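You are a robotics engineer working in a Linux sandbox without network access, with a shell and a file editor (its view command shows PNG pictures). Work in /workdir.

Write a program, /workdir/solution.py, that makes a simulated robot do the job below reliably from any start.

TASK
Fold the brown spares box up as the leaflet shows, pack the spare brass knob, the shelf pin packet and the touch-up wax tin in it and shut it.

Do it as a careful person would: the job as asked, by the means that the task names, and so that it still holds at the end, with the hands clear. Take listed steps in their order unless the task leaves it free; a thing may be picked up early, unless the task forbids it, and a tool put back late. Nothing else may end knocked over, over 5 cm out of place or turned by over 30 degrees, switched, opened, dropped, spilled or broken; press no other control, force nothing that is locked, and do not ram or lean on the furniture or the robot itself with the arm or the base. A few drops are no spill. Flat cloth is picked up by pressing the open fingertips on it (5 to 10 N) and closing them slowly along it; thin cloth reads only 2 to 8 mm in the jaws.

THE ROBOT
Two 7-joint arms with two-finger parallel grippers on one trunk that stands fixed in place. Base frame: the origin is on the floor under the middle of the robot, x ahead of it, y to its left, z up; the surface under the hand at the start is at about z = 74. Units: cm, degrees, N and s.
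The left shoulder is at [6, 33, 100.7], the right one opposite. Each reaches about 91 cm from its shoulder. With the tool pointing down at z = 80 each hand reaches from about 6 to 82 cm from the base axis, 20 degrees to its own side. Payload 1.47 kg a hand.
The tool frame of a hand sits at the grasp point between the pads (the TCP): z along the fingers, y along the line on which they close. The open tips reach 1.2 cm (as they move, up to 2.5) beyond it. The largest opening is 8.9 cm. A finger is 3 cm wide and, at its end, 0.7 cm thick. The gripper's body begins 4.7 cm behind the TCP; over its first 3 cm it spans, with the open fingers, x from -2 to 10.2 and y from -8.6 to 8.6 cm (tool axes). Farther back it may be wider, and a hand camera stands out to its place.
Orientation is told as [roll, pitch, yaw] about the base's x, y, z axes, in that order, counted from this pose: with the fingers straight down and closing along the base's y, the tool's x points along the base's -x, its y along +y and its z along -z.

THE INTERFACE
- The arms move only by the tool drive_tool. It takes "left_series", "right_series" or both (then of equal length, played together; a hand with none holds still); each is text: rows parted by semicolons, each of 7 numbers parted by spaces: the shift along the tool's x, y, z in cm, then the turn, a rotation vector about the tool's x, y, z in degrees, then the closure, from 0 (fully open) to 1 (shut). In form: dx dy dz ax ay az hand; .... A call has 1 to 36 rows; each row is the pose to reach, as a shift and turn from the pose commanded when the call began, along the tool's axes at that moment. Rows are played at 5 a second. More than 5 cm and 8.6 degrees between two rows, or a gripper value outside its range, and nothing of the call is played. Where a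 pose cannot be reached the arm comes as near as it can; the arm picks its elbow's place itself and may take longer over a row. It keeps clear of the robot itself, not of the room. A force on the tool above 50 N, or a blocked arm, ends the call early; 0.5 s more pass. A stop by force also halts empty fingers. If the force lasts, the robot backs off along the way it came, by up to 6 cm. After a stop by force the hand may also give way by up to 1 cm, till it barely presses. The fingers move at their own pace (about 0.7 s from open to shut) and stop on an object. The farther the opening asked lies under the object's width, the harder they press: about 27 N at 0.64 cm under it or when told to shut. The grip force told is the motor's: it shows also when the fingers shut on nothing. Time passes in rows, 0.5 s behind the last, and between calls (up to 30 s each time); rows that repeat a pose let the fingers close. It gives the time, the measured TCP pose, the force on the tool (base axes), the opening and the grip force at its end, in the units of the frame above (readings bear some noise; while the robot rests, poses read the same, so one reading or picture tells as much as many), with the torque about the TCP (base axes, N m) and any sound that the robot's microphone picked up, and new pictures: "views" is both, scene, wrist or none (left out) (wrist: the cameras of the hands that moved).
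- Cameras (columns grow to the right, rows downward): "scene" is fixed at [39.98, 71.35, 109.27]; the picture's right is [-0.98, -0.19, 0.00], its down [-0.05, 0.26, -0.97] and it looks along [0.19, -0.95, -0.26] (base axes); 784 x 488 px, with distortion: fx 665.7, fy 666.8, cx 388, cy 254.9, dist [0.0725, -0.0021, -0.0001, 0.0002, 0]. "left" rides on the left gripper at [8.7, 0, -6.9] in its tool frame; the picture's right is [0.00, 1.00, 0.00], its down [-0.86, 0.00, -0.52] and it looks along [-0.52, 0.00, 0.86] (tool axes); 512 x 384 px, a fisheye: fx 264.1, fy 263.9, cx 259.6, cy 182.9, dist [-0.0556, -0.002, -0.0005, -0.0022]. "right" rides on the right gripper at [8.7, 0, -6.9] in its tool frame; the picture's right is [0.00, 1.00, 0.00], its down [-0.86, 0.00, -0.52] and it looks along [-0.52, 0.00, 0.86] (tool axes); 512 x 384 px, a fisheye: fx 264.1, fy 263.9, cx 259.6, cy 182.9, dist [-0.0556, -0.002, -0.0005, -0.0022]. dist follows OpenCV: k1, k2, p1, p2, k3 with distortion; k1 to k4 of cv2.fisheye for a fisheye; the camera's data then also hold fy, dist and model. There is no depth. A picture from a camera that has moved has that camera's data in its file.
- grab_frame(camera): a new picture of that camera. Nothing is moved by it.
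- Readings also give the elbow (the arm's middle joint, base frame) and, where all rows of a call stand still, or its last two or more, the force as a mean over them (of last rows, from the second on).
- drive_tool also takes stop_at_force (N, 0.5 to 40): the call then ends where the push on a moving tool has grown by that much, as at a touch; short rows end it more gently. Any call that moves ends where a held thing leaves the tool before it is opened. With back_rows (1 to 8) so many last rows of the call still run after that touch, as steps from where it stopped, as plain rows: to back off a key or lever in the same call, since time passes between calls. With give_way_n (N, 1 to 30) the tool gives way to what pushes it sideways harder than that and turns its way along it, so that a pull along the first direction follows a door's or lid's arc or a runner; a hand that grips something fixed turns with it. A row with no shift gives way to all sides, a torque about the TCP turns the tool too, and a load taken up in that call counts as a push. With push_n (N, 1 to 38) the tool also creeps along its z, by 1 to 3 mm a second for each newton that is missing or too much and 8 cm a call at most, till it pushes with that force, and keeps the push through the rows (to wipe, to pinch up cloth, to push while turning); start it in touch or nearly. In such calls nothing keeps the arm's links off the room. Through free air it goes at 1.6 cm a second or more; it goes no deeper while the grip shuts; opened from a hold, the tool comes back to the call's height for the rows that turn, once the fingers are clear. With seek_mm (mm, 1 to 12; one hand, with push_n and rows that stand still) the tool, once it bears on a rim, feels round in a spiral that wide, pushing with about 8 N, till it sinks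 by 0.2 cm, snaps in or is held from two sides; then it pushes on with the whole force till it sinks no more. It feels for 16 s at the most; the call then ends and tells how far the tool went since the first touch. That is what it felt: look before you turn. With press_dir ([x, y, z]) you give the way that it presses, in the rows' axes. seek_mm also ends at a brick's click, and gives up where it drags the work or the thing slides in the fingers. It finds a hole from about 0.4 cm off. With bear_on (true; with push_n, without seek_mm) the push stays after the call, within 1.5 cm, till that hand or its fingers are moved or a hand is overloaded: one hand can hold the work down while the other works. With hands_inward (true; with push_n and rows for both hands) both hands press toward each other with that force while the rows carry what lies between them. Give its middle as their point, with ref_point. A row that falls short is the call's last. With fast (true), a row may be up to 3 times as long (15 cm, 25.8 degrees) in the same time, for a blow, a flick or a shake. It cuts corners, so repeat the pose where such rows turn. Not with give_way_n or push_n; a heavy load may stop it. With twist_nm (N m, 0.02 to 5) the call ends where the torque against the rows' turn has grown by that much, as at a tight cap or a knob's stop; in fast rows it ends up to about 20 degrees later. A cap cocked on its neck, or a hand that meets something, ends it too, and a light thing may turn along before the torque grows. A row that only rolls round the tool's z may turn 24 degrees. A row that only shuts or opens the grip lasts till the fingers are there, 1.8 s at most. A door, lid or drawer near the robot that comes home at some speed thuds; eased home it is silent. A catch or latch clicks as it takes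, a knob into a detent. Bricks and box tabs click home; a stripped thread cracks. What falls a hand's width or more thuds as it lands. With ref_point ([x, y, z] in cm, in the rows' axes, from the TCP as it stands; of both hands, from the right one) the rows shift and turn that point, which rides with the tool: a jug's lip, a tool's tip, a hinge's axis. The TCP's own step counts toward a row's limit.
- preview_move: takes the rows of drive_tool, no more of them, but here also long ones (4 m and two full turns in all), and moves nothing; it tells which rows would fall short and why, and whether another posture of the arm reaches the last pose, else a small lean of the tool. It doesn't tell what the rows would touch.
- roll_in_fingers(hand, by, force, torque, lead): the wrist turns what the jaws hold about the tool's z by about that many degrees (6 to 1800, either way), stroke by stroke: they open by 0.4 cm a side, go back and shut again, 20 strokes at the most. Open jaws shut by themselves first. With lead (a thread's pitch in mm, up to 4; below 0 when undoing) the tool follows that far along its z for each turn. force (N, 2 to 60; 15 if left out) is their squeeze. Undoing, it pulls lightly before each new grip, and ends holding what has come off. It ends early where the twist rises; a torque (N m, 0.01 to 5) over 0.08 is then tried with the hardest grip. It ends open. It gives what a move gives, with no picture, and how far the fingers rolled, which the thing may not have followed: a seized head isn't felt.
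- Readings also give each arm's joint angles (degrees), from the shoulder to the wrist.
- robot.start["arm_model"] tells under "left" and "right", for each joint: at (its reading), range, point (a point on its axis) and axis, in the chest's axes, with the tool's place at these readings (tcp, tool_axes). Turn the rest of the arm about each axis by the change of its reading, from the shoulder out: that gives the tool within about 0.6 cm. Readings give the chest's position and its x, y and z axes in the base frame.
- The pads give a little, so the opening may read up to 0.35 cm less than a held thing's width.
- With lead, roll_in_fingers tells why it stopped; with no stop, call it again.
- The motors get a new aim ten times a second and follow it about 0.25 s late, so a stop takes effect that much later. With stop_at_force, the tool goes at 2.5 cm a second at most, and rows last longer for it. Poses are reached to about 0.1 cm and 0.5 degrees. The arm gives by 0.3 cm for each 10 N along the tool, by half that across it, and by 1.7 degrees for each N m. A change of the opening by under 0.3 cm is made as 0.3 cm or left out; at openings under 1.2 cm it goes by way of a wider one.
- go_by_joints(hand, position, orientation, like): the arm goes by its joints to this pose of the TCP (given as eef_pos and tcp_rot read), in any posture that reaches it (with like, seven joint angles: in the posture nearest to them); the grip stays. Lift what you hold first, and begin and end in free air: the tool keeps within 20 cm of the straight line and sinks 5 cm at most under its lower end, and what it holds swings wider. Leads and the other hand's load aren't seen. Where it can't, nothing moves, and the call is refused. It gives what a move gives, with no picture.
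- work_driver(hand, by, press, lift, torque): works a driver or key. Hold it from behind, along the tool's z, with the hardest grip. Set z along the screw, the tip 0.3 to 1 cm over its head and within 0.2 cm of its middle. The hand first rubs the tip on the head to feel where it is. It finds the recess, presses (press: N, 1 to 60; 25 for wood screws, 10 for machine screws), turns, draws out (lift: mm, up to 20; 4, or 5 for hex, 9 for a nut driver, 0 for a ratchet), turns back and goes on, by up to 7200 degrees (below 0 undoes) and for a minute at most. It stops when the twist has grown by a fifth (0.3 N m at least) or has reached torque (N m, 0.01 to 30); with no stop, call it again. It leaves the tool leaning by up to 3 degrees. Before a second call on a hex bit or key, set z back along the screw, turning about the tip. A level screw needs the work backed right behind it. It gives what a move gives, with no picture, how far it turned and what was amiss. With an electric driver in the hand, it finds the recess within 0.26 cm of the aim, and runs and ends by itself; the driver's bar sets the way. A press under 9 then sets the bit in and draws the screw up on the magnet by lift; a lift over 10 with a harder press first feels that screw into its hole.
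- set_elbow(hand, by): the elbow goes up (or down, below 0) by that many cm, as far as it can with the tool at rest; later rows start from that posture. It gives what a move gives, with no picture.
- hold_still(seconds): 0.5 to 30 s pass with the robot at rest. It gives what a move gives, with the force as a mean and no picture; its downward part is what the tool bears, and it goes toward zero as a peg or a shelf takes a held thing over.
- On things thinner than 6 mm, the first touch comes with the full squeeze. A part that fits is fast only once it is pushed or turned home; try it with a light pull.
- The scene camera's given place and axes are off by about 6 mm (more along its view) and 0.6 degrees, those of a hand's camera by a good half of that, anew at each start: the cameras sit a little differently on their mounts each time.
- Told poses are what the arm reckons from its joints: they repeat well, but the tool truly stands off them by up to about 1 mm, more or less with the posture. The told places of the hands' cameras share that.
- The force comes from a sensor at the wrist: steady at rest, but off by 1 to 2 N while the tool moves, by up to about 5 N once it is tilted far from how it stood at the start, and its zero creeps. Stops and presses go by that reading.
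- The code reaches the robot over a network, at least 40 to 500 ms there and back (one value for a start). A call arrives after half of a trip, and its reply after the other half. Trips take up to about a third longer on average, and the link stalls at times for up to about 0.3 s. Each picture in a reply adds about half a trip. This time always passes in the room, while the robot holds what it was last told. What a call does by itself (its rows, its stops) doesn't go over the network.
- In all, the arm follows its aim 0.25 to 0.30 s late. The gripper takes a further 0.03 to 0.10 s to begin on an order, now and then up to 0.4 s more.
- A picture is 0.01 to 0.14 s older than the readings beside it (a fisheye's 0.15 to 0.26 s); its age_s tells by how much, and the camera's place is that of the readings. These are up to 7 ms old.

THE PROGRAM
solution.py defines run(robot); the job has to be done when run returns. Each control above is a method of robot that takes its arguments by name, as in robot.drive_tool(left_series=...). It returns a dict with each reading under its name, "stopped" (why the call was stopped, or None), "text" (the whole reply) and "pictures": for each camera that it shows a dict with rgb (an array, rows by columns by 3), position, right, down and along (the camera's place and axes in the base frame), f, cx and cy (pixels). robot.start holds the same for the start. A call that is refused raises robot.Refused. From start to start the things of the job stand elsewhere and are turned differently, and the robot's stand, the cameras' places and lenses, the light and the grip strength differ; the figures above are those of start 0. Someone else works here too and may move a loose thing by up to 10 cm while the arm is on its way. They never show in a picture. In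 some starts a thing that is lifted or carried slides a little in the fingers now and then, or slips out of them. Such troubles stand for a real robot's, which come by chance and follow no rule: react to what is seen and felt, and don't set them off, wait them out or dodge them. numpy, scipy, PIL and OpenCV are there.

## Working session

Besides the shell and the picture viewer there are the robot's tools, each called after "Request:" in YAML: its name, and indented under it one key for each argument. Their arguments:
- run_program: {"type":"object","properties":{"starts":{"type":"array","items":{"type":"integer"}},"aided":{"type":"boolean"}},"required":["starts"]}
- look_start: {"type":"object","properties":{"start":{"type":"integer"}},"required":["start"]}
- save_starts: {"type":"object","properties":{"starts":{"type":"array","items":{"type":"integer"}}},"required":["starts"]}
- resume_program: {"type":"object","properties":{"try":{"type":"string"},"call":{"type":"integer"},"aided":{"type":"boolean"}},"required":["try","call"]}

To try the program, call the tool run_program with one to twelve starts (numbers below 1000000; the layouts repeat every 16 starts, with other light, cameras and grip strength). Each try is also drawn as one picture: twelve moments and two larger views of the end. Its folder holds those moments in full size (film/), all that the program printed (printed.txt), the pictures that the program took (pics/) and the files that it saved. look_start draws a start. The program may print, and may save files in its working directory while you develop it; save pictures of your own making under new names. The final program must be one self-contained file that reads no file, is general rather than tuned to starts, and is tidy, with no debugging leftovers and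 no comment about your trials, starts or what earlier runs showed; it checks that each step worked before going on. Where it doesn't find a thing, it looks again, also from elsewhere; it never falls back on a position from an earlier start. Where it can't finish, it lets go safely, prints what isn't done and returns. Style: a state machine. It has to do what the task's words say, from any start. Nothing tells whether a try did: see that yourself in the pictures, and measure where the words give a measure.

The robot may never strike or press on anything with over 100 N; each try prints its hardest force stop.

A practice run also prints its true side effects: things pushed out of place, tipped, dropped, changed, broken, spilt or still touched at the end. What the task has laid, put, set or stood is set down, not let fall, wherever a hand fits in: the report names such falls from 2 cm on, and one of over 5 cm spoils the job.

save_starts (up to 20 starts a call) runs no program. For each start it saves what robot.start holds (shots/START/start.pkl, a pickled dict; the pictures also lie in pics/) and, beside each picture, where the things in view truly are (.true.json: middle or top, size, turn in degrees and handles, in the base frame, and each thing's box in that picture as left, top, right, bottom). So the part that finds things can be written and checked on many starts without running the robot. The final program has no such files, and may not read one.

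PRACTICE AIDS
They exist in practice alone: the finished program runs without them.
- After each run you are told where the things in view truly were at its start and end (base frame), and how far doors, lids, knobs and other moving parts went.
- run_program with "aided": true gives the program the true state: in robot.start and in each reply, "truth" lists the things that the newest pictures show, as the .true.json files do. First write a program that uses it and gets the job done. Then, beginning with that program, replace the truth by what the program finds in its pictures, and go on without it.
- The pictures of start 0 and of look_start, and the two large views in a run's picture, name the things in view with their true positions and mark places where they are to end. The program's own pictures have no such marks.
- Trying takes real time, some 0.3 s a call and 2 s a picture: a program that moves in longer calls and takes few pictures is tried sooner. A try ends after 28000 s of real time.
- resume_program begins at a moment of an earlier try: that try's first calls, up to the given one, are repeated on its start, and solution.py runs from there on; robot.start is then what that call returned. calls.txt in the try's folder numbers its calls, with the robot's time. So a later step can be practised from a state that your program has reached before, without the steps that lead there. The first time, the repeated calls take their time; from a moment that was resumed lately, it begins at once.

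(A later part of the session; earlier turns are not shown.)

```bash
cd /workdir && cat src/3_box.py src/4a_fit.py
```

```text
# ---------------------------------------------------------------- the box and the spares

CARD = 0.3
SIDE_HINGE, SIDE_EDGE, EAR_HINGE, EAR_END = 8.15, 12.97, 6.82, -12.67
FRONT_HINGE, TOP_HINGE, INNER_HINGE, FRONT_EDGE = -7.17, -11.98, -12.65, -17.25
BACK_HINGE, LID_HINGE, FLAP_HINGE, FLAP_EDGE, WING_HINGE = 7.16, 11.96, 25.25, 29.15, 7.67
LID_LENGTH = FLAP_HINGE - LID_HINGE
WALL_TOP = 5.11
NEAR, FAR, FRONT, BACK = 1, -1, -1, 1


def side_name(sx):
    return ('near' if sx == NEAR else 'far') + ' side'


def ear_name(sx, sy):
    return ('near' if sx == NEAR else 'far') + (' back' if sy == BACK else ' front') + ' ear'


def wing_name(sx):
    return ('near' if sx == NEAR else 'far') + ' wing'


Panel = namedtuple('Panel', 'parent outward outline cut')


def make_panels():
    """The blank's panels, parents first. An outline is convex and begins with the panel's own
    crease; `cut` numbers those of its edges that are cut."""
    panels = {}

    def add(name, parent, outward, outline, cut):
        panels[name] = Panel(parent, outward, np.array(outline, float), cut)

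    def strip(half, first, last, end=None):
        return [(-half, first), (half, first), (end or half, last), (-(end or half), last)]

    add('floor', None, Y, strip(SIDE_HINGE, FRONT_HINGE, BACK_HINGE), ())
    add('front wall', 'floor', -Y, strip(8.0, FRONT_HINGE, TOP_HINGE), (1, 3))
    add('wall top', 'front wall', -Y, strip(7.9, TOP_HINGE, INNER_HINGE), (1, 3))
    add('inner wall', 'wall top', -Y, strip(7.8, INNER_HINGE, FRONT_EDGE), (1, 2, 3))
    add('back wall', 'floor', Y, strip(8.0, BACK_HINGE, LID_HINGE), (1, 3))
    add('lid', 'back wall', Y, strip(WING_HINGE, LID_HINGE, FLAP_HINGE), ())
    add('lid flap', 'lid', Y, strip(7.3, FLAP_HINGE, FLAP_EDGE, 6.1), (1, 2, 3))
    for sx in (NEAR, FAR):
        add(side_name(sx), 'floor', sx * X, [(sx * x, y) for y, x in strip(EAR_HINGE, SIDE_HINGE, SIDE_EDGE)], (2,))
        for sy, end in ((FRONT, -EAR_END), (BACK, 12.2)):
            corners = [(8.45, EAR_HINGE), (12.9, EAR_HINGE), (12.9, end - 2), (11.9, end), (8.45, end)]
            add(ear_name(sx, sy), side_name(sx), sy * Y, [(sx * x, sy * y) for x, y in corners], (1, 2, 3, 4))
        corners = [(0.65, 0), (12.3, 0), (11, 3.7), (4.9, 3.7), (3, 2.7), (1.5, 1.4)]
        add(wing_name(sx), 'lid', sx * X, [(sx * (WING_HINGE + d), LID_HINGE + s) for s, d in corners], (1, 2, 3, 4, 5))
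    return panels


PANELS = make_panels()


def place_panels(box, fold):
    """For each panel the turn and shift that take the flat blank's points to the base frame."""
    placed = {'floor': (box.axes, box.origin + CARD / 2 * Z)}
    for name, panel in PANELS.items():
        if panel.parent:
            R, shift = placed[panel.parent]
            hinge, bend = np.array([*panel.outline[0], 0]), turn(np.cross(panel.outward, Z), fold[name])
            placed[name] = (R @ bend, shift + R @ (hinge - bend @ hinge))
    return placed


def front_point(wall, beta, along, top=None):
    """Y and Z of a point on the inner wall's outer face, `along` from its crease. The front wall
    stands at `wall`; the wall top and the inner wall are bent from it by `beta` together."""
    top = min(90, 0.65 * beta) if top is None else top
    y, z = FRONT_HINGE, CARD / 2
    for length, angle in ((FRONT_HINGE - TOP_HINGE, wall), (TOP_HINGE - INNER_HINGE, wall + top),
                          (along, wall + beta)):
        y, z = y - length * cos(angle), z + length * sin(angle)
    return y - CARD / 2 * sin(wall + beta), z - CARD / 2 * cos(wall + beta)


def lid_axes(back, lid):
    """The middle of the lid's hinge, the direction along the lid, and its inner face's normal."""
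    wall, slope = LID_HINGE - BACK_HINGE, back + lid
    return (np.array([0, BACK_HINGE + wall * cos(back), CARD / 2 + wall * sin(back)]),
            np.array([0, cos(slope), sin(slope)]), np.array([0, -sin(slope), cos(slope)]))


Spare = namedtuple('Spare', 'width length height spot hand_yaw')
SPARES = {
    'spare brass knob': Spare(3.0, 3.0, 2.8, (0.2, -2.9), 90),
    'shelf pin packet': Spare(3.4, 5.0, 1.8, (3.8, 1.2), 180),
    'touch-up wax tin': Spare(4.5, 4.5, 1.9, (-3.9, 0.5), 180),
}
DISH_FLOOR = 0.4

# ---------------------------------------------------------------- pictures and the box's edges

def disc(size):
    return cv2.getStructuringElement(cv2.MORPH_ELLIPSE, (size, size))


def sample(image, pixels):
    """An image's values at pixels that come as an array of rows by columns by 2."""
    return cv2.remap(image, pixels.astype(np.float32), None, cv2.INTER_LINEAR, borderValue=0)


def edge_strength(tone, normal):
    """From 0 to 1: how clear an edge across this direction is."""
    slope = sum(cv2.Sobel(tone, -1, *order, scale=1 / 8) * float(part) for order, part in zip(((1, 0), (0, 1)), normal))
    square = (slope ** 2).sum(axis=2)
    return square / (square + 0.025 ** 2)


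class Picture:
    """A picture of a hand's fisheye camera. `mount` corrects the camera's told place and axes."""

    def __init__(self, hand, data, mount):
        self.hand, self.mount, self.rgb = hand, mount, data['rgb']
        self.told = np.array(data['position']), np.array([data['right'], data['down'], data['along']])
        self.focal, self.centre = np.array([data['f'], data['fy']]), np.array([data['cx'], data['cy']])
        self.lens = [*data['dist'][::-1], 1]
        red, green, blue = np.log(cv2.GaussianBlur(self.rgb.astype(np.float32), (0, 0), 0.8) + 12).transpose(2, 0, 1)
        self.tone = np.dstack([(red + green + blue) / 3, 1.5 * (red - green), 1.5 * (green - blue)])
        self.dark = cv2.morphologyEx((self.rgb.max(axis=2) < 62).astype(np.uint8) & (red - blue < 0.3), cv2.MORPH_OPEN, disc(7))
        foreign = cv2.morphologyEx((red - blue < 0.2).astype(np.uint8), cv2.MORPH_OPEN, disc(7))
        self.usable = 1 - cv2.dilate(self.dark | foreign, disc(9)).astype(np.float32)

    def camera(self, mount=None):
        mount = self.mount if mount is None else mount
        position, axes = self.told
        return position + mount[:3] @ axes, Rotation.from_rotvec(mount[3:], degrees=True).as_matrix() @ axes

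    def project(self, points, mount=None):
        position, axes = self.camera(mount)
        ray = (points - position) @ axes.T
        off = np.linalg.norm(ray[..., :2], axis=-1, keepdims=True) + 1e-9
        angle = np.arctan2(off, ray[..., 2:])
        radius = np.where(angle < 1.15, angle * np.polyval(self.lens, angle ** 2), 3)
        return self.centre + self.focal * radius * ray[..., :2] / off

    def from_above(self, image, corner, size, cell, height):
        """The image as seen straight from above on a level; rows run along y, columns along x."""
        x, y = np.meshgrid(*(corner[k] + cell * np.arange(size) for k in (0, 1)))
        return sample(image, self.project(np.dstack([x, y, np.full_like(x, TABLE_Z + height)])))


class Edges:
    """Points along those edges of the folded blank that a picture can show."""

    def __init__(self, picture, box, fold, names=PANELS, spacing=0.5):
        placed, eye = place_panels(box, fold), picture.camera()[0]
        parts = [(name, *part) for name in names for part in self.lines(name, fold[name])]
        owners, points, along = [], [], []
        for name, a, b, normals in parts:
            R, shift = placed[name]
            count = max(1, int(np.linalg.norm(b - a) / spacing))
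            row = a + (b - a) * (np.arange(count)[:, None] + 0.5) / count
            row = row[(((eye - shift) @ R - row) @ np.array(normals).T).max(axis=1) > 0]
            owners += [name] * len(row)
            points.append(row)
            along.append(np.tile(unit(b - a), (len(row), 1)))
        self.owners, self.flat, self.along = np.array(owners), np.vstack(points), np.vstack(along)
        self.keep(~self.hidden(placed, eye))

    @staticmethod
    def lines(name, angle):
        """Ends of a panel's edges on the flat blank, with the normals of the faces that meet there."""
        panel = PANELS[name]
        corners = np.pad(panel.outline, ((0, 0), (0, 1)))
        for k in panel.cut:
            a, b = corners[k], corners[(k + 1) % len(corners)]
            rim = np.cross(unit(b - a), Z)
            rim *= np.sign(rim @ (a - corners.mean(axis=0)))
            for face in (Z, -Z):
                yield a + CARD / 2 * face, b + CARD / 2 * face, (face, rim)
        if angle > 12:
            between = cos(angle / 2) * Z + sin(angle / 2) * panel.outward
            for offset in (CARD / 2 / cos(angle / 2) * between, -CARD / 2 * between):
                parent_face = cos(angle) * Z + sin(angle) * panel.outward
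                faces = (between,) if offset[2] > 0 else (-Z, -parent_face)
                yield corners[0] + offset, corners[1] + offset, faces

    def keep(self, chosen):
        self.owners, self.flat, self.along = self.owners[chosen], self.flat[chosen], self.along[chosen]

    def points(self, placed, step=0.0):
        points = self.flat + step * self.along
        for name in set(self.owners):
            mine, (R, shift) = self.owners == name, placed[name]
            points[mine] = points[mine] @ R.T + shift
        return points

    def hidden(self, placed, eye):
        points = self.points(placed)
        hidden = np.zeros(len(points), bool)
        for name, (R, shift) in placed.items():
            start, sight = (points - shift) @ R, (eye - points) @ R
            sight /= np.linalg.norm(sight, axis=1, keepdims=True)
            corners = PANELS[name].outline
            sides = np.roll(corners, -1, axis=0) - corners
            for level in (CARD / 2, -CARD / 2):
                way = (level - start[:, 2]) / (sight[:, 2] + 1e-9)
                hit = (start + way[:, None] * sight)[:, None, :2] - corners
                side = sides[:, 0] * hit[..., 1] - sides[:, 1] * hit[..., 0]
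                hidden |= (way > 0.12) & ((side > 0).all(axis=1) | (side < 0).all(axis=1)) & (self.owners != name)
        return hidden

    def profiles(self, picture, placed, offsets):
        """Keeps the points that fall on usable parts of the picture. Tells their pixels, the edges'
        normals there, and the picture's slope across each edge at these offsets from it."""
        pixels = picture.project(self.points(placed))
        along = picture.project(self.points(placed, 0.1)) - pixels
        length = np.linalg.norm(along, axis=1)
        chosen = (sample(picture.usable, pixels[:, None])[:, 0] > 0.99) & (length > 0.15) if len(pixels) else []
        self.keep(chosen)
        if not len(self.flat):
            return None
        pixels, along = pixels[chosen], along[chosen] / length[chosen, None]
        normals = along[:, ::-1] * [-1, 1]
        across = pixels[:, None] + offsets[:, None] * normals[:, None]
        slope = sum(side * sample(picture.tone, across + step * along[:, None] + side * normals[:, None])
                    for side in (-1, 1) for step in (-3, -1.5, 0, 1.5, 3)) / 10
        return pixels, normals, np.linalg.norm(slope, axis=2)


def clearness(slope):
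    return slope ** 2 / (slope ** 2 + 0.015 ** 2)


def edge_support(pictures, box, fold, names=PANELS, within=1.5):
    """For each visible edge point of these panels, how clear an edge the pictures show there."""
    found = [np.zeros(0)]
    for picture in pictures:
        seen = Edges(picture, box, fold, names).profiles(picture, place_panels(box, fold), np.linspace(-within, within, 5))
        if seen:
            found.append(clearness(seen[2].max(axis=1)))
    return np.concatenate(found)


def refine(pictures, box, fold, spread, blurs=(3.0, 1.5), mounts=None):
    """Fits the box's place, the panels' angles (`spread` tells how far each may be off) and, if
    asked, the cameras' mounts, by drawing the model's edges toward those in the pictures."""
    names, hands = list(spread), list(mounts or ())
    first = np.concatenate([[box.x, box.y, box.yaw], [fold[name] for name in names], np.zeros(6 * len(hands))])
    doubt = np.concatenate([[3, 3, 10], list(spread.values()), np.tile([0.3] * 3 + [0.4] * 3, len(hands))])
    offsets = np.arange(-10, 10.1, 0.5)

    def unpack(v):
        return Frame(*v[:3]), Counter({**fold, **dict(zip(names, v[3:]))}), dict(zip(hands, v[3 + len(names):].reshape(-1, 6)))

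    values = first.copy()
    for blur in blurs:
        nudged = [unpack(values + 0.02 * step) for step in np.eye(len(values))]
        nudged = [(place_panels(b, f), m) for b, f, m in nudged]
        box, now, corrected = unpack(values)
        gains, peaks = [], []
        for picture in pictures:
            picture.mount = corrected.get(picture.hand, picture.mount)
            edges = Edges(picture, box, now)
            seen = edges.profiles(picture, place_panels(box, now), offsets)
            if seen:
                pixels, normals, slope = seen
                gains.append(np.column_stack([((picture.project(edges.points(placed), m.get(picture.hand)) - pixels)
                                               * normals).sum(axis=1) / 0.02 for placed, m in nudged]))
                top = (slope >= np.roll(slope, 1, axis=1)) & (slope > np.roll(slope, -1, axis=1))
                peaks.append(top * clearness(slope) * slope / (slope.max(axis=1, keepdims=True) + 1e-6))
        if not gains:
            break
        gain, peak, change = np.vstack(gains), np.vstack(peaks), np.zeros(len(values))
        for width in np.geomspace(blur, blur / 2, 8):
            pull = peak * np.exp(-0.5 * ((offsets - (gain @ change)[:, None]) / width) ** 2)
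            total = pull.sum(axis=1)
            weight = total / (total + 0.15) / 3 ** 2
            change = np.linalg.solve((gain.T * weight) @ gain + np.diag(doubt ** -2.0),
                                     gain.T @ (weight * (pull @ offsets) / (total + 1e-9)) + (first - values) / doubt ** 2)
        values += change
    box, now, corrected = unpack(values)
    if mounts:
        mounts.update(corrected)
    return box, now
```

```bash
cd /workdir && cat src/5_job.py
```

```text
# ---------------------------------------------------------------- the job

class Job:
    """A state machine: each state does one step, checks it, and returns the next state."""

    TRIES = 4
    POSTURE = [-10, 35, 35, 110, -10, 50, -140]     # elbow over the arm, clear of the joints' ends

    def __init__(self, robot):
        self.arms = Arms(robot)
        self.eyes = Eyes(robot)
        self.box = None
        self.fold = Counter()
        self.grip = None
        self.packed = set()

    # ---- helpers

    def move(self, hand, way, **options):
        self.arms.travel({hand: way}, **options)

    def work(self, hand, way, **options):
        self.arms.work({hand: way}, **options)

    def push(self, hand, direction, force, way=None, **options):
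        self.arms.press(hand, self.box.axes @ direction, force, way, **options)

    def tip(self, hand, finger=0, dx=0):
        return self.box.from_base(self.arms.tip(hand, finger, dx))

    def force(self, hand):
        return self.arms.force(hand) @ self.box.axes

    def see(self, *panels, hands=HANDS):
        """Finds the box anew, and the angles of these panels."""
        self.box = self.eyes.fit_box(hands, self.box, self.fold, panels)

    def expect(self, panel, low, high=180):
        if not low <= self.fold[panel] <= high:
            raise Setback(f'the {panel} stands at {self.fold[panel]:.0f} degrees')

    def feel_table(self, poses):
        """Lowers fingertips to just under the table's level; tells at what heights they stay."""
        self.arms.work(poses, step=0.3)
        return {hand: self.tip(hand)[2] for hand in poses}

    def hold(self, hand, y, R, gap=0):
        """One hand keeps the box down on the table."""
        if self.grip == (hand, y):
            return
        self.let_go()
        tilt = np.hypot(R[2, 0], R[2, 1])
        self.move(hand, self.box.pose([0, y, 12], R, gap))
        self.move(hand, self.box.pose([0, y, CARD + 0.5 + tilt * (FINGER_HALF if gap else SHUT_HALF)], R, gap), step=2)
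        self.arms.bear_down(hand, 25)
        self.grip = (hand, y)

    def let_go(self):
        if self.grip:
            hand, self.grip = self.grip[0], None
            self.arms.rise(hand, 13)
            self.park(hand)

    def park(self, hand, R=None, gap=None):
        """Takes a hand up and out to its own side of the box."""
        aim = self.arms.aim[hand]
        spot = [0, -22, 15] if hand == 'left' else [0, 24, 26 if self.fold['back wall'] > 20 else 15]
        way = [self.box.pose(spot, self.box.axes.T @ aim.R, aim.gap)]
        if R is not None:
            way.append(self.box.pose(spot, R, aim.gap if gap is None else gap))
        self.move(hand, way)

    # ---- finding the blank and bringing it within reach of both hands

    def survey(self):
        for hand, y in (('left', 22), ('right', -22)):
            self.move(hand, Pose(np.array([42, y, TABLE_Z + 28]), TOOL_DOWN, OPEN))
            self.arms.repose(hand, self.arms.aim[hand], self.POSTURE)
        self.box = self.eyes.find_blank()
        return 'slide_blank'

    def slide_blank(self):
        """Takes the flat blank between both hands by its ends and slides it to the work place."""
        goal, ends = self.eyes.plan_slide(self.box)
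        sides = {'left': FRONT, 'right': BACK}
        level = dict.fromkeys(HANDS, 0.08)

        def at(box, off, z=0.0):
            return {hand: box.pose([ends[hand][0], ends[hand][1] + sy * off, level[hand] + z], attitude(-90 * sy),
                                   dx=FINGER_HALF) for hand, sy in sides.items()}

        def squeeze():
            for hand in HANDS:
                level[hand] += np.clip(0.08 - self.tip(hand)[2], -0.1, 0.1) + (self.force(hand)[2] > 4) * 0.06
            self.log('slide', off, self.tip('left'), self.tip('right'), self.force('left'), self.force('right'), truth=1)
            return (self.force('right')[1] - self.force('left')[1]) / 2

        self.arms.travel(at(self.box, 1, 16))
        self.see()
        self.arms.travel(at(self.box, 0.8, 0.8))
        self.arms.work(at(self.box, 0.8), step=0.3)
        off = -0.1
        for _ in range(5):
            self.arms.work(at(self.box, off), step=0.3)
            lack = 7 - squeeze()
            if lack < 1.5:
                break
            off -= min(0.25, lack / 24)
        start = np.array([self.box.x, self.box.y, self.box.yaw])
        change = np.array([goal.x, goal.y, goal.yaw]) - start
        legs = int(np.ceil((np.hypot(*change[:2]) + 0.45 * abs(change[2])) / 6))
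        for leg in range(legs):
            stations = [at(Frame(*start + t * change), off) for t in (leg + np.linspace(0, 1, 9)) / legs]
            self.arms.work({hand: [station[hand] for station in stations] for hand in HANDS})
            self.box = Frame(*start + (leg + 1) / legs * change)
            off -= np.clip((7 - squeeze()) / 24, -0.15, 0.15)
        self.arms.work(at(goal, 0.8), step=0.3)
        self.arms.travel(at(goal, 1, 16))
        self.see()
        if np.hypot(self.box.x - goal.x, self.box.y - goal.y) > 2 or abs(self.box.yaw - goal.yaw) > 4:
            raise Setback('the blank did not follow the hands')
        return 'calibrate'

    def calibrate(self):
        """Shows the flat blank to each hand's camera from several sides."""
        views = []
        for hand, sign in (('left', 1), ('right', -1)):
            for tip, yaw, lean in (([3, 2 - 4 * sign, 17], 180, 10), ([0, 2 - 3 * sign, 11], 90, 20), ([-1, 2, 12], 30, 0)):
                self.move(hand, self.box.pose(tip, attitude(sign * yaw, sign * lean), OPEN))
                views.append(self.eyes.view(hand))
            self.move(hand, self.box.pose([10 * sign, -16 * sign, 15], attitude(35 * sign, 20 * sign)))
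        self.box = self.eyes.calibrate(views, self.box)
        return 'start_sides'

    # ---- leaflet step 2: the side walls

    def start_sides(self):
        """Squeezes the blank across its side walls while lifting their edges, so that both rise."""
        sides = {'left': NEAR, 'right': FAR}
        length = SIDE_EDGE - SIDE_HINGE
        trim = {hand: np.zeros(3) for hand in HANDS}
        level = dict.fromkeys(HANDS, SHUT_HALF * sin(25))

        def at(x, z):
            return {hand: self.box.pose([sx * (x + FINGER_HALF), 0, level[hand] + z] + trim[hand], attitude(0, 25 * sx))
                    for hand, sx in sides.items()}

        def steer(angle):
            squeeze = (self.force('left')[0] - self.force('right')[0]) / 2
            lack = np.clip((26 * cos(angle) - squeeze) / 18, -0.6, 0.6)
            for hand, sx in sides.items():
                tip, up = self.tip(hand) - level[hand] * Z, self.force(hand)[2]
                trim[hand] += [-sx * lack, -0.7 * tip[1], 0.8 * (length * sin(angle) - tip[2])]
                if tip[2] < 0.05 and up > 3:
                    trim[hand][2] += (up - 3) / 30
            self.log('steer', angle, self.force('left'), self.force('right'), self.tip('left'), self.tip('right'))
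            return squeeze

        self.arms.travel(at(SIDE_EDGE + 1, 12))
        self.see()
        self.arms.travel(at(SIDE_EDGE + 0.7, 0.8))
        level.update(self.feel_table(at(SIDE_EDGE + 0.7, -0.2)))
        self.log('level', level['left'], level['right'])
        for _ in range(4):
            self.arms.work(at(SIDE_EDGE - 0.3, 0), step=0.3)
            steer(0)
        for angle in (4, 8, 13, 18, 24, 31, 38):
            self.arms.work(at(SIDE_HINGE + length * cos(angle) - 0.3, length * sin(angle)), step=0.25)
            if steer(angle) < 8:
                break
        else:
            self.arms.wait(3)
        trim = {hand: np.zeros(3) for hand in HANDS}
        self.arms.work(at(SIDE_EDGE + 0.8, 2.6), step=0.8)
        self.arms.travel(at(SIDE_EDGE + 1, 13))
        names = [side_name(sx) for sx in (NEAR, FAR)]
        for name in names:
            self.fold[name] = 18
        self.see(*names)
        for name in names:
            self.expect(name, 7)
        self.arms.travel({hand: self.box.pose([6 * sx, -18 * sx, 15], attitude(45 * sx, 20 * sx)) for hand, sx in sides.items()})
        return 'fold_sides'

    def look_from_left(self, *panels):
        self.move('left', self.box.pose([0, -6, 13], attitude(90, 20), OPEN))
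        self.see(*panels)

    def fold_sides(self):
        """Bends each side wall well past upright, so that it springs back to about upright."""
        self.hold('right', 10, attitude(-30, -25))
        self.look_from_left()
        for sx in (NEAR, FAR):
            if self.fold[side_name(sx)] < 70:
                self.bend_side(sx)
                self.fold[side_name(sx)] = 81
                self.look_from_left(side_name(sx))
                self.expect(side_name(sx), 70)
        return 'fold_front_ears'

    def bend_side(self, sx):
        R = attitude(90, 20)
        finger, low = finger_toward(R, sx * X), FINGER_HALF * sin(20)

        def at(x, z):
            return self.box.pose([sx * x, -3, z + low], R, OPEN, finger)

        def on_wall(a):
            if a < 85:
                return at(SIDE_HINGE + length * cos(a) + 0.15 * sin(a), length * sin(a) - overlap(a))
            return at(SIDE_HINGE + 3.8 * cos(a) + 0.15 * sin(a), 0.15 + 3.8 * sin(a) - 0.15 * cos(a))

        def overlap(a):
            return np.interp(a, [30, 60], [min(1.4, length * sin(rest) - 0.1), 1.4])

        length, rest = SIDE_EDGE - SIDE_HINGE, min(self.fold[side_name(sx)], 45)
        start = length * sin(rest) - overlap(rest)
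        self.move('left', at(SIDE_EDGE + 0.6, 7))
        self.move('left', at(SIDE_EDGE + 0.6, start + 0.3), step=2)
        self.work('left', [on_wall(rest)] + [on_wall(a)._replace(p=on_wall(a).p - self.box.axes @ (sx * bite * X))
                                             for a, bite in ((rest, 0.35), (rest + 8, 0.35), (rest + 16, 0.2))], step=0.3)
        self.work('left', [on_wall(a) for a in np.linspace(rest + 24, 132, 12)], step=1)
        self.push('left', [-0.35 * sx, 0, -0.94], 10, rows=25)
        self.log('side', self.force('left'), self.tip('left', finger), truth=1)
        self.move('left', [on_wall(a) for a in np.linspace(132, 65, 6)] + [at(11, 7)], step=1.5)

    # ---- leaflet step 3: the four ears

    def fold_front_ears(self):
        self.hold('right', 10, attitude(-30, -25))
        self.fold_ears('left', FRONT, attitude(90, 20), self.look_from_left)
        self.park('left', attitude(180, 25), 0)
        return 'fold_back_ears'

    def look_from_right(self, *panels):
        self.move('right', self.box.pose([0, 9, 13], attitude(-90, -20), OPEN))
        self.see(*panels)

    def fold_back_ears(self):
        self.hold('left', -10, attitude(180, 25))
        self.fold_ears('right', BACK, attitude(-90, -20), self.look_from_right)
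        self.park('right', attitude(180, -22), 0)
        return 'raise_front'

    def fold_ears(self, hand, sy, R, look):
        look()
        for sx in (NEAR, FAR):
            name = ear_name(sx, sy)
            if self.fold[name] < 76:
                self.bend_ear(hand, sx, sy, R)
                self.fold[name] = 87
                look(name, side_name(sx))
                self.expect(name, 76, 110)

    def bend_ear(self, hand, sx, sy, R):
        """One finger sweeps the ear round, then the jaws pinch it toward its side wall."""
        inner = finger_toward(R, -sx * X)
        reach, most = (4.0, 148) if sy == FRONT else (3.7, 153)

        def at(x, y, z, gap, finger=inner):
            return self.box.pose([sx * x, sy * y, z], R, gap, finger)

        def on_ear(a):
            x = SIDE_HINGE + 0.05 - reach * sin(a) + 0.15 * cos(a) + np.interp(a, [60, 90], [1.2, 0])
            outer = np.interp(a, [60, 105, 120], [14, 10.5, 8.4])
            return at(x, EAR_HINGE + reach * cos(a) + 0.15 * sin(a) + FINGER_HALF, 2, min(OPEN, outer - x))

        beside = EAR_HINGE + reach + FINGER_HALF
        self.move(hand, at(12, beside, 7.5, 2.5))
        self.move(hand, at(12, beside, 2, 2.5), step=2)
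        self.work(hand, [on_ear(a) for a in [*np.linspace(0, 105, 9), *np.linspace(108, most, 9)]], step=1)
        self.arms.wait(5)
        self.log('ear', self.force(hand), truth=1)
        y = EAR_HINGE + reach * cos(most) + FINGER_HALF + 0.1
        self.move(hand, [at(8.2, y, 2, 7.5, -inner), at(8.2, y, 4, 7.5, -inner), at(9.6, y, 7.5, OPEN, -inner)], step=1)

    # ---- leaflet steps 4 and 5: the front wall, rolled over the ears and locked

    def edge_pose(self, sy, y, z, lean, spin=0, nod=0):
        """The fingers' narrow faces against the blank's front or back end."""
        return self.box.pose([0, y, z], attitude((spin - 90) * sy, -lean * sy, nod), 2.4, dx=FINGER_HALF)

    def lift_edge(self, hand, sy, hinge, edge, force):
        """Gets under a cut edge that lies on the table: one finger lifts it by friction, the other
        stays low, takes it over, and leans back into a ramp."""
        length, half = abs(edge - hinge), 1.2 + SHUT_HALF

        def at(z, above, lean, spin, nod):
            height = z + above * cos(lean)
            out = np.sqrt(length ** 2 - height ** 2) + half * abs(sin(spin)) - above * sin(lean)
            return self.edge_pose(sy, hinge + sy * out, level + z, lean, spin, nod)

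        self.move(hand, self.edge_pose(sy, edge + sy, 10, 0, 5))
        self.move(hand, self.edge_pose(sy, edge + sy, 0.6, 0, 5))
        level = self.feel_table({hand: self.edge_pose(sy, edge + sy, -0.2, 0, 5)})[hand]
        stations = [(0, 0, 0, 5, 0), (0.5, 0.4, 0, 5, 15), (0.5, 0.4, 0, -5, 15), (0.6, 0.8, 8, -5, 0), (2.1, 0.8, 38, 0, 0)]
        self.work(hand, [self.edge_pose(sy, edge + sy, level, 0, 5), at(*stations[0])], step=0.3)
        self.push(hand, -sy * Y, force)
        self.log('edge', self.force(hand), self.tip(hand, dx=FINGER_HALF))
        for first, last in zip(stations, stations[1:]):
            offset = (self.arms.aim[hand].p - at(*first).p) * [1, 1, 0]
            way = [at(*station) for station in np.linspace(first, last, 7)[1:]]
            self.push(hand, -sy * Y, force, [pose._replace(p=pose.p + offset) for pose in way])
            self.log('edge', self.force(hand), self.tip(hand, dx=FINGER_HALF), truth=1)

    def raise_front(self):
        def under(a):
            r = np.interp(a, [12, 15, 25, 45, 70, 90], [9.3, 8.9, 8.3, 8.2, 8.4, 8.6])
            return self.edge_pose(FRONT, FRONT_HINGE - r * cos(a) - 0.15 * sin(a), 0.15 + r * sin(a),
                                  np.interp(a, [12, 15], [40, 48]))

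        def over(beta):
            return self.edge_pose(FRONT, *front_point(94, beta, 3.7), 42)

        def look(*panels):
            self.move('left', self.box.pose([0, -15, 14], attitude(90, 15), OPEN))
            self.see(*panels)

        self.hold('right', 2.5, attitude(180, -22))
        look()
        self.lift_edge('left', FRONT, FRONT_HINGE, FRONT_EDGE, 5)
        self.work('left', [under(a) for a in [*np.linspace(14, 17, 3), *np.linspace(22, 88, 10)]], step=0.7, turn_step=4)
        self.work('left', [over(beta) for beta in (10, 22, 34, 45)], step=0.6)
< truncated lines 325-386 >
...r wall's two tabs click into their slots."""
        self.arms.rise('right', 11)
        self.grip = None
        self.move('right', self.box.pose([0, 8, 13], attitude(90, -20), OPEN))
        self.move('left', self.box.pose([0, -6.7, 10], attitude(180)))
        self.see()
        self.move('left', self.box.pose([0, -6.7, WALL_TOP + 0.5], attitude(180)))
        clicks = self.arms.clicks
        for force in (8, 18, 28, 36):
            self.push('left', -Z, force, rows=8)
            self.log('lock', force, self.force('left'), self.tip('left'), self.arms.clicks - clicks)
            if self.arms.clicks - clicks >= 2 and force > 20:
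                break
        self.arms.rise('left', 12)
        if self.arms.clicks - clicks < 2:
            raise Setback('the tabs did not click home')
        for name in ('front wall', 'wall top', 'inner wall', side_name(NEAR), side_name(FAR)):
            self.fold[name] = 90
        self.see()
        self.park('right', attitude(-90), 0)
        return 'raise_back'

    # ---- leaflet steps 6 and 7: the back wall, the lid's wings and its flap

    def hold_tray(self):
        self.hold('left', -1, attitude(90, 26), 7)

    def look_at_lid(self, *panels):
        self.move('right', self.box.pose([0, 20, 24], attitude(-90, -15), OPEN))
        self.see(*panels)

    def raise_back(self):
        def under(a):
            r = np.interp(a, [6, 8, 13, 30, 60], [21.2, 20.5, 19.5, 17.5, 16])
            return self.edge_pose(BACK, BACK_HINGE + r * cos(a) + 0.15 * sin(a), 0.15 + r * sin(a),
                                  np.interp(a, [6, 8], [40, 48]))

        self.hold_tray()
        self.move('right', self.box.pose([0, 22, 14], attitude(-90), OPEN))
        self.see()
        self.lift_edge('right', BACK, BACK_HINGE, FLAP_EDGE, 4)
        self.work('right', [under(a) for a in [*np.linspace(6.3, 8, 6), *np.linspace(11, 98, 22)]], step=1.2, turn_step=4)
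        self.arms.wait(5)
        self.work('right', [under(a) for a in np.linspace(98, 50, 8)], step=2)
        self.move('right', [self.edge_pose(BACK, 25, 13, 48), self.edge_pose(BACK, 27, 24, 40)])
        self.fold['back wall'] = 45
        self.look_at_lid('back wall', 'lid')
        self.expect('back wall', 30)
        return 'crease_wings'

    def crease_wings(self):
        self.hold_tray()
        for sx in (FAR, NEAR):
            name = wing_name(sx)
            if self.fold[name] < 40:
                self.twist_wing(sx)
                self.fold[name] = 55
                self.look_at_lid('back wall', name)
                self.expect(name, 40)
        return 'crease_flap'

    def twist_wing(self, sx):
        """Takes a wing by its faces and turns it about its crease."""
        hinge, along, inward = lid_axes(self.fold['back wall'] + self.fold['lid'] + 9, 3)

        def at(a, gap, back=0.0, slant=17):
            out = cos(a) * sx * X + sin(a) * inward
            R = tool_axes(sx * (sin(slant) * along - cos(slant) * out), -(cos(slant) * along + sin(slant) * out))
            return self.box.pose(hinge + sx * WING_HINGE * X + (9.4 + back) * along + 2.4 * out, R)._replace(gap=gap)

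        self.move('right', [at(0, OPEN, 9, 0), at(0, OPEN, 3)])
        self.move('right', at(0, OPEN))
        self.work('right', [at(0, gap) for gap in (7, 5, 3, 1.5, 0, 0)] + [at(a, 0) for a in np.linspace(5, 105, 21)])
        self.log('wing', self.force('right'), self.arms.measured('right').gap, truth=1)
        self.move('right', [at(a, 0) for a in np.linspace(98, 55, 7)] + [at(55, 3)] * 2 + [at(55, 3, 4), at(40, 3, 10, 0)])

    def crease_flap(self):
        rest = self.fold['back wall'] + self.fold['lid'] + 2

        def at(wall, a, gap, back=0.0):
            hinge, along, inward = lid_axes(wall, 3)
            out = cos(a) * along + sin(a) * inward
            R = tool_axes(sin(15) * out - cos(15) * X, -cos(15) * out - sin(15) * X)
            return self.box.pose(hinge + LID_LENGTH * along + (1.2 + back) * out, R)._replace(gap=gap)

        self.hold_tray()
        self.move('right', at(rest + 7, 0, OPEN, 5))
        self.move('right', at(rest, 0, OPEN))
        self.work('right', [at(rest, 0, gap) for gap in (7, 5, 3, 1.5, 0, 0)]
                  + [at(rest - 0.1 * a, a, 0) for a in np.linspace(5, 98, 21)])
        self.log('flap', self.force('right'), self.arms.measured('right').gap, truth=1)
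        self.move('right', [at(rest, a, 0) for a in np.linspace(92, 55, 7)] + [at(rest, 55, 3)] * 2 + [at(rest, 55, 3, 7)])
        self.fold['lid flap'] = 48
        self.look_at_lid('back wall', 'lid flap')
        self.expect('lid flap', 30)
        self.move('right', self.box.pose([0, 30, 26], attitude(-90, -25), OPEN))
        self.let_go()
        return 'pack'

    # ---- packing

    def pack(self):
        for name in SPARES:
            while name not in self.packed:
                level = self.pick(name)
                self.set_down(name, level)
        self.park('left', attitude(45, 28), 0)
        return 'close_wings'

    def grasp_attitude(self, name, place, yaw):
        """The tool's axes for taking a spare: straight down where the arm reaches that far."""
        spare = SPARES[name]
        away = np.degrees(np.arctan2(*(place - SHOULDER['left'])[1::-1]))
        for nod in (0, 12, 24, 36):
            if spare.width < spare.length:
                headings = yaw + np.array([0, 180])
            else:
                headings = np.array([away]) if nod else self.eyes.clear_heading(name) + np.array([0, 180])
            heading = min(headings, key=lambda h: abs(wrap(h - away + (0 if nod else 45))))
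            R = turn(Z, heading) @ attitude(0, 0, -nod)
            if wrist_reach('left', place - 2 * R[:, 2], R) < 62:
                break
        return R

    def pick(self, name):
        """Takes a spare up; tells whether it is held upright under the hand."""
        spare, arms = SPARES[name], self.arms
        opening = min(OPEN, spare.width + 3)
        place, yaw = self.eyes.last_seen[name]
        for height in (11, 4.5):
            R = self.grasp_attitude(name, place, yaw)
            here = Frame(*place[:2], 0)
            self.move('left', here.pose(height * Z - 3 * (height > 5) * R[:, 2] * [1, 1, 0], R, opening))
            place, yaw = self.eyes.find_spare(name)
        R, here = self.grasp_attitude(name, place, yaw), Frame(*place[:2], 0)
        low = DISH_FLOOR + 0.15 + FINGER_HALF * abs(R[2, 0])
        self.move('left', here.pose(4 * Z, R, opening))
        self.work('left', here.pose(low * Z, R, opening), step=1)
        closing = [here.pose(low * Z, R, gap) for gap in np.linspace(opening, spare.width, 5)[1:]]
        self.work('left', closing + [closing[-1]._replace(gap=spare.width - 0.7)] * 3)
        self.log('grip', name, arms.measured('left').gap, arms.reply['left_gripper_force'], self.force('left'))
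        self.work('left', arms.shifted('left', 2 * Z), step=0.7)
        self.check_held(name)
        return R[2, 2] < -0.99

    def check_held(self, name):
        gap = self.arms.measured('left').gap
        if abs(gap - SPARES[name].width) > 0.55 or self.arms.reply['left_gripper_force'] < 5:
            raise Setback(f'the {name} is not in the fingers')

    def set_down(self, name, level):
        """Carries a spare low over the table into the box; one held at a slant is first put down
        in front of the box, to be taken again from above."""
        spare, arms = SPARES[name], self.arms
        held = arms.aim['left']
        R = attitude(spare.hand_yaw) if level else self.box.axes.T @ held.R
        spot, floor = (spare.spot, CARD) if level else ((0, -14), 0)
        low = floor + 0.15 + FINGER_HALF * abs(R[2, 0])

        def at(z, gap=held.gap):
            return self.box.pose([*spot, low + z], R, spare.width)._replace(gap=gap)

        height = WALL_TOP + 0.9 if level else 4
        above = held._replace(p=np.array([*held.p[:2], at(height).p[2]]))
        self.move('left', [above, at(height)], step=2.5)
        self.check_held(name)
        self.work('left', at(1.5), step=1)
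        arms.drive({'left': at(-0.15)}, step=0.15, stop_at_force=3)
        self.log('set', self.tip('left'), self.force('left'), arms.measured('left').gap)
        self.work('left', [arms.shifted('left', 0 * Z, gap) for gap in spare.width + np.array([0, 0.6, 1.2, 1.5])])
        arms.rise('left', 11)
        place, _ = self.eyes.find_spare(name)
        if np.all(np.abs(self.box.from_base(place)[:2]) < [6.8, 5.3]):
            self.packed.add(name)

    # ---- leaflet step 8: shutting the lid

    def lid_hand(self, back, lid, along, slope, gap=OPEN, off=0.0):
        """The right hand with one fingertip on the lid's back and the other beside the far wing."""
        hinge, u, inward = lid_axes(back, lid)
        roll = np.degrees(np.arcsin(2.5 / (gap + 0.2)))
        R = tool_axes(np.array([0, cos(slope), -sin(slope)]),
                      cos(roll) * np.array([0, -sin(slope), -cos(slope)]) + sin(roll) * X)
        finger = finger_toward(R, X)
        return self.box.pose(hinge + along * u - (CARD / 2 + off) * inward - 2.2 * X, R, gap, finger,
                             -FINGER_HALF, 0.2 * finger)

    def close_wings(self):
        """Brings the lid over the tray, and lowers it with both wings pressed inside the side walls."""
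        def stop_hand(x, y, z):
            R = attitude(0, 28)
            return self.box.pose([x, y, z], R, dy=SHUT_HALF * finger_toward(R, Y))

        def wing_hand(slope, x):
            hinge, along, inward = lid_axes(90, 90 - slope)
            return self.box.pose(hinge + 8.5 * along + 2 * inward + x * X, attitude(0, 25, 12), dx=-FINGER_HALF)

        self.move('left', stop_hand(-2, -10, 12))
        self.see('back wall')
        rest = self.fold['back wall'] + self.fold['lid']
        self.move('left', stop_hand(-2, -8.5, 4.5))
        self.work('left', stop_hand(-2, -7.4, 4.5), step=0.4)
        self.move('right', [self.lid_hand(rest + 11, 0, 24, 35, off=3), self.lid_hand(rest - 2, 0, 18, 50, off=3),
                            self.lid_hand(rest - 2, 0, 11.8, 50, off=2)])
        self.work('right', [self.lid_hand(rest + (90 - rest) * t, 11 * t, 11.8 - 0.9 * t, 50)
                            for t in np.linspace(0, 1, 8)], step=1.2)
        self.work('right', [self.lid_hand(90, lid, along, min(50, 90 - lid))
                            for lid, along in np.linspace((11, 10.9), (44, 10), 8)], step=0.8)
        self.log('over', self.force('left'), self.force('right'), truth=1)
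        self.work('left', stop_hand(-2, -9.5, 4.5), step=0.5)
        self.move('left', [stop_hand(10, -12, 8), wing_hand(46, 12)])
        self.log('beside', self.force('left'), self.force('right'), truth=1)
        self.arms.work({'left': [wing_hand(46, x) for x in np.linspace(11, 7.55, 8)],
                        'right': [self.lid_hand(90, 44, 10, 46, gap) for gap in np.linspace(OPEN, 5.7, 8)]})
        self.log('tucked', self.force('left'), self.force('right'), truth=1)
        slopes = np.linspace(44, 25, 12)
        self.arms.work({'left': [wing_hand(a, 7.55) for a in slopes],
                        'right': [self.lid_hand(90, 90 - a, 10, a, 5.7) for a in slopes]})
        self.log('down', self.force('left'), self.force('right'), truth=1)
        self.arms.work({'left': [wing_hand(25, x) for x in np.linspace(8, 11, 6)],
                        'right': [self.lid_hand(90, 65, 10, 25, gap) for gap in np.linspace(6.1, OPEN, 6)]})
        self.arms.travel({'left': self.arms.shifted('left', self.box.axes @ [0, -5, 8]),
                          'right': self.arms.shifted('right', self.box.axes @ [0, 4, 6])})
        self.fold['back wall'], self.fold['lid'] = 90, 60
        for sx in (NEAR, FAR):
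            self.fold[wing_name(sx)] = 87
        self.move('left', self.box.pose([0, -15, 15], attitude(90, 30), OPEN))
        self.see('lid', 'lid flap')
        self.expect('lid', 52)
        return 'tuck_flap'

    def tuck_flap(self):
        """Bends the flap in and lowers the lid, while the right fingers back the box."""
        def backing(y, z):
            return self.box.pose([0, y, z], attitude(90, -28), 7, dx=-FINGER_HALF)

        def straddle(slope, flap, off=0.0, lift=0.0):
            hinge, along, inward = lid_axes(90, 90 - slope)
            down, inside = cos(flap) * along + sin(flap) * inward, cos(flap) * inward - sin(flap) * along
            on_lid = hinge + 10.3 * along - (CARD / 2 + lift) * inward
            on_flap = hinge + LID_LENGTH * along + 2.4 * down - CARD / 2 * inside
            span = on_lid - on_flap
            R = tool_axes(-X, np.cross(unit(span), X))
            finger = finger_toward(R, -span)
            return self.box.pose(on_flap + (0.15 - off) * R[:, 2], R, np.linalg.norm(span) - 0.2, finger, dy=0.1 * finger)

        slope, flap = 90 - self.fold['lid'], self.fold['lid flap'] - 3
        self.move('right', backing(11, 12))
        self.move('right', backing(9.5, 4.2))
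        self.work('right', backing(BACK_HINGE + 0.05, 4.2), step=0.4)
        self.move('left', straddle(slope, flap, 4, 1.5))
        self.move('left', straddle(slope, flap, 0.5, 1.5))
        self.work('left', [straddle(slope - 4 * t, flap + (107 - flap) * t, 0, 1.5 * (1 - t))
                           for t in np.linspace(0, 1, 12)], step=0.6)
        self.log('folded', self.force('left'), self.force('right'), truth=1)
        self.work('left', [straddle(a, 107) for a in np.linspace(slope - 4, 13, 10)], step=0.6)
        self.log('in', self.force('left'), self.force('right'), truth=1)
        self.work('left', [straddle(13, 85), straddle(13, 85, 4)], step=1)
        self.move('left', self.box.pose([0, -5.8, 10.5], attitude(90)))
        self.work('left', self.box.pose([0, -5.8, WALL_TOP + 0.3], attitude(90)), step=0.6)
        self.push('left', -Z, 15, rows=8)
        self.log('pressed', self.force('left'), self.force('right'), self.tip('left'), truth=1)
        self.work('right', backing(9.5, 4.2), step=0.5)
        self.arms.rise('left', 12)
        self.move('right', backing(13, 14))
        self.fold['lid'] = self.fold['lid flap'] = 90
        self.move('left', self.box.pose([0, -12, 14], attitude(90, 30), OPEN))
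        self.see('lid')
        self.expect('lid', 85)
        self.park('left')
        self.park('right')
        return None

    # ---- running the machine

    def retreat(self):
        """Lets go of the card and takes both hands up and aside."""
        holder = self.grip[0] if self.grip else None
        for hand in HANDS:
            if hand != holder:
                aim = self.arms.aim[hand] = self.arms.measured(hand)
                gap = min(OPEN, aim.gap + 1.5)
                self.arms.drive({hand: [aim._replace(gap=gap), Pose(aim.p - 6 * aim.R[:, 2], aim.R, gap)]}, step=1.5)
                self.arms.settle(hand)
                self.arms.rise(hand, 14)
                self.park(hand)
```

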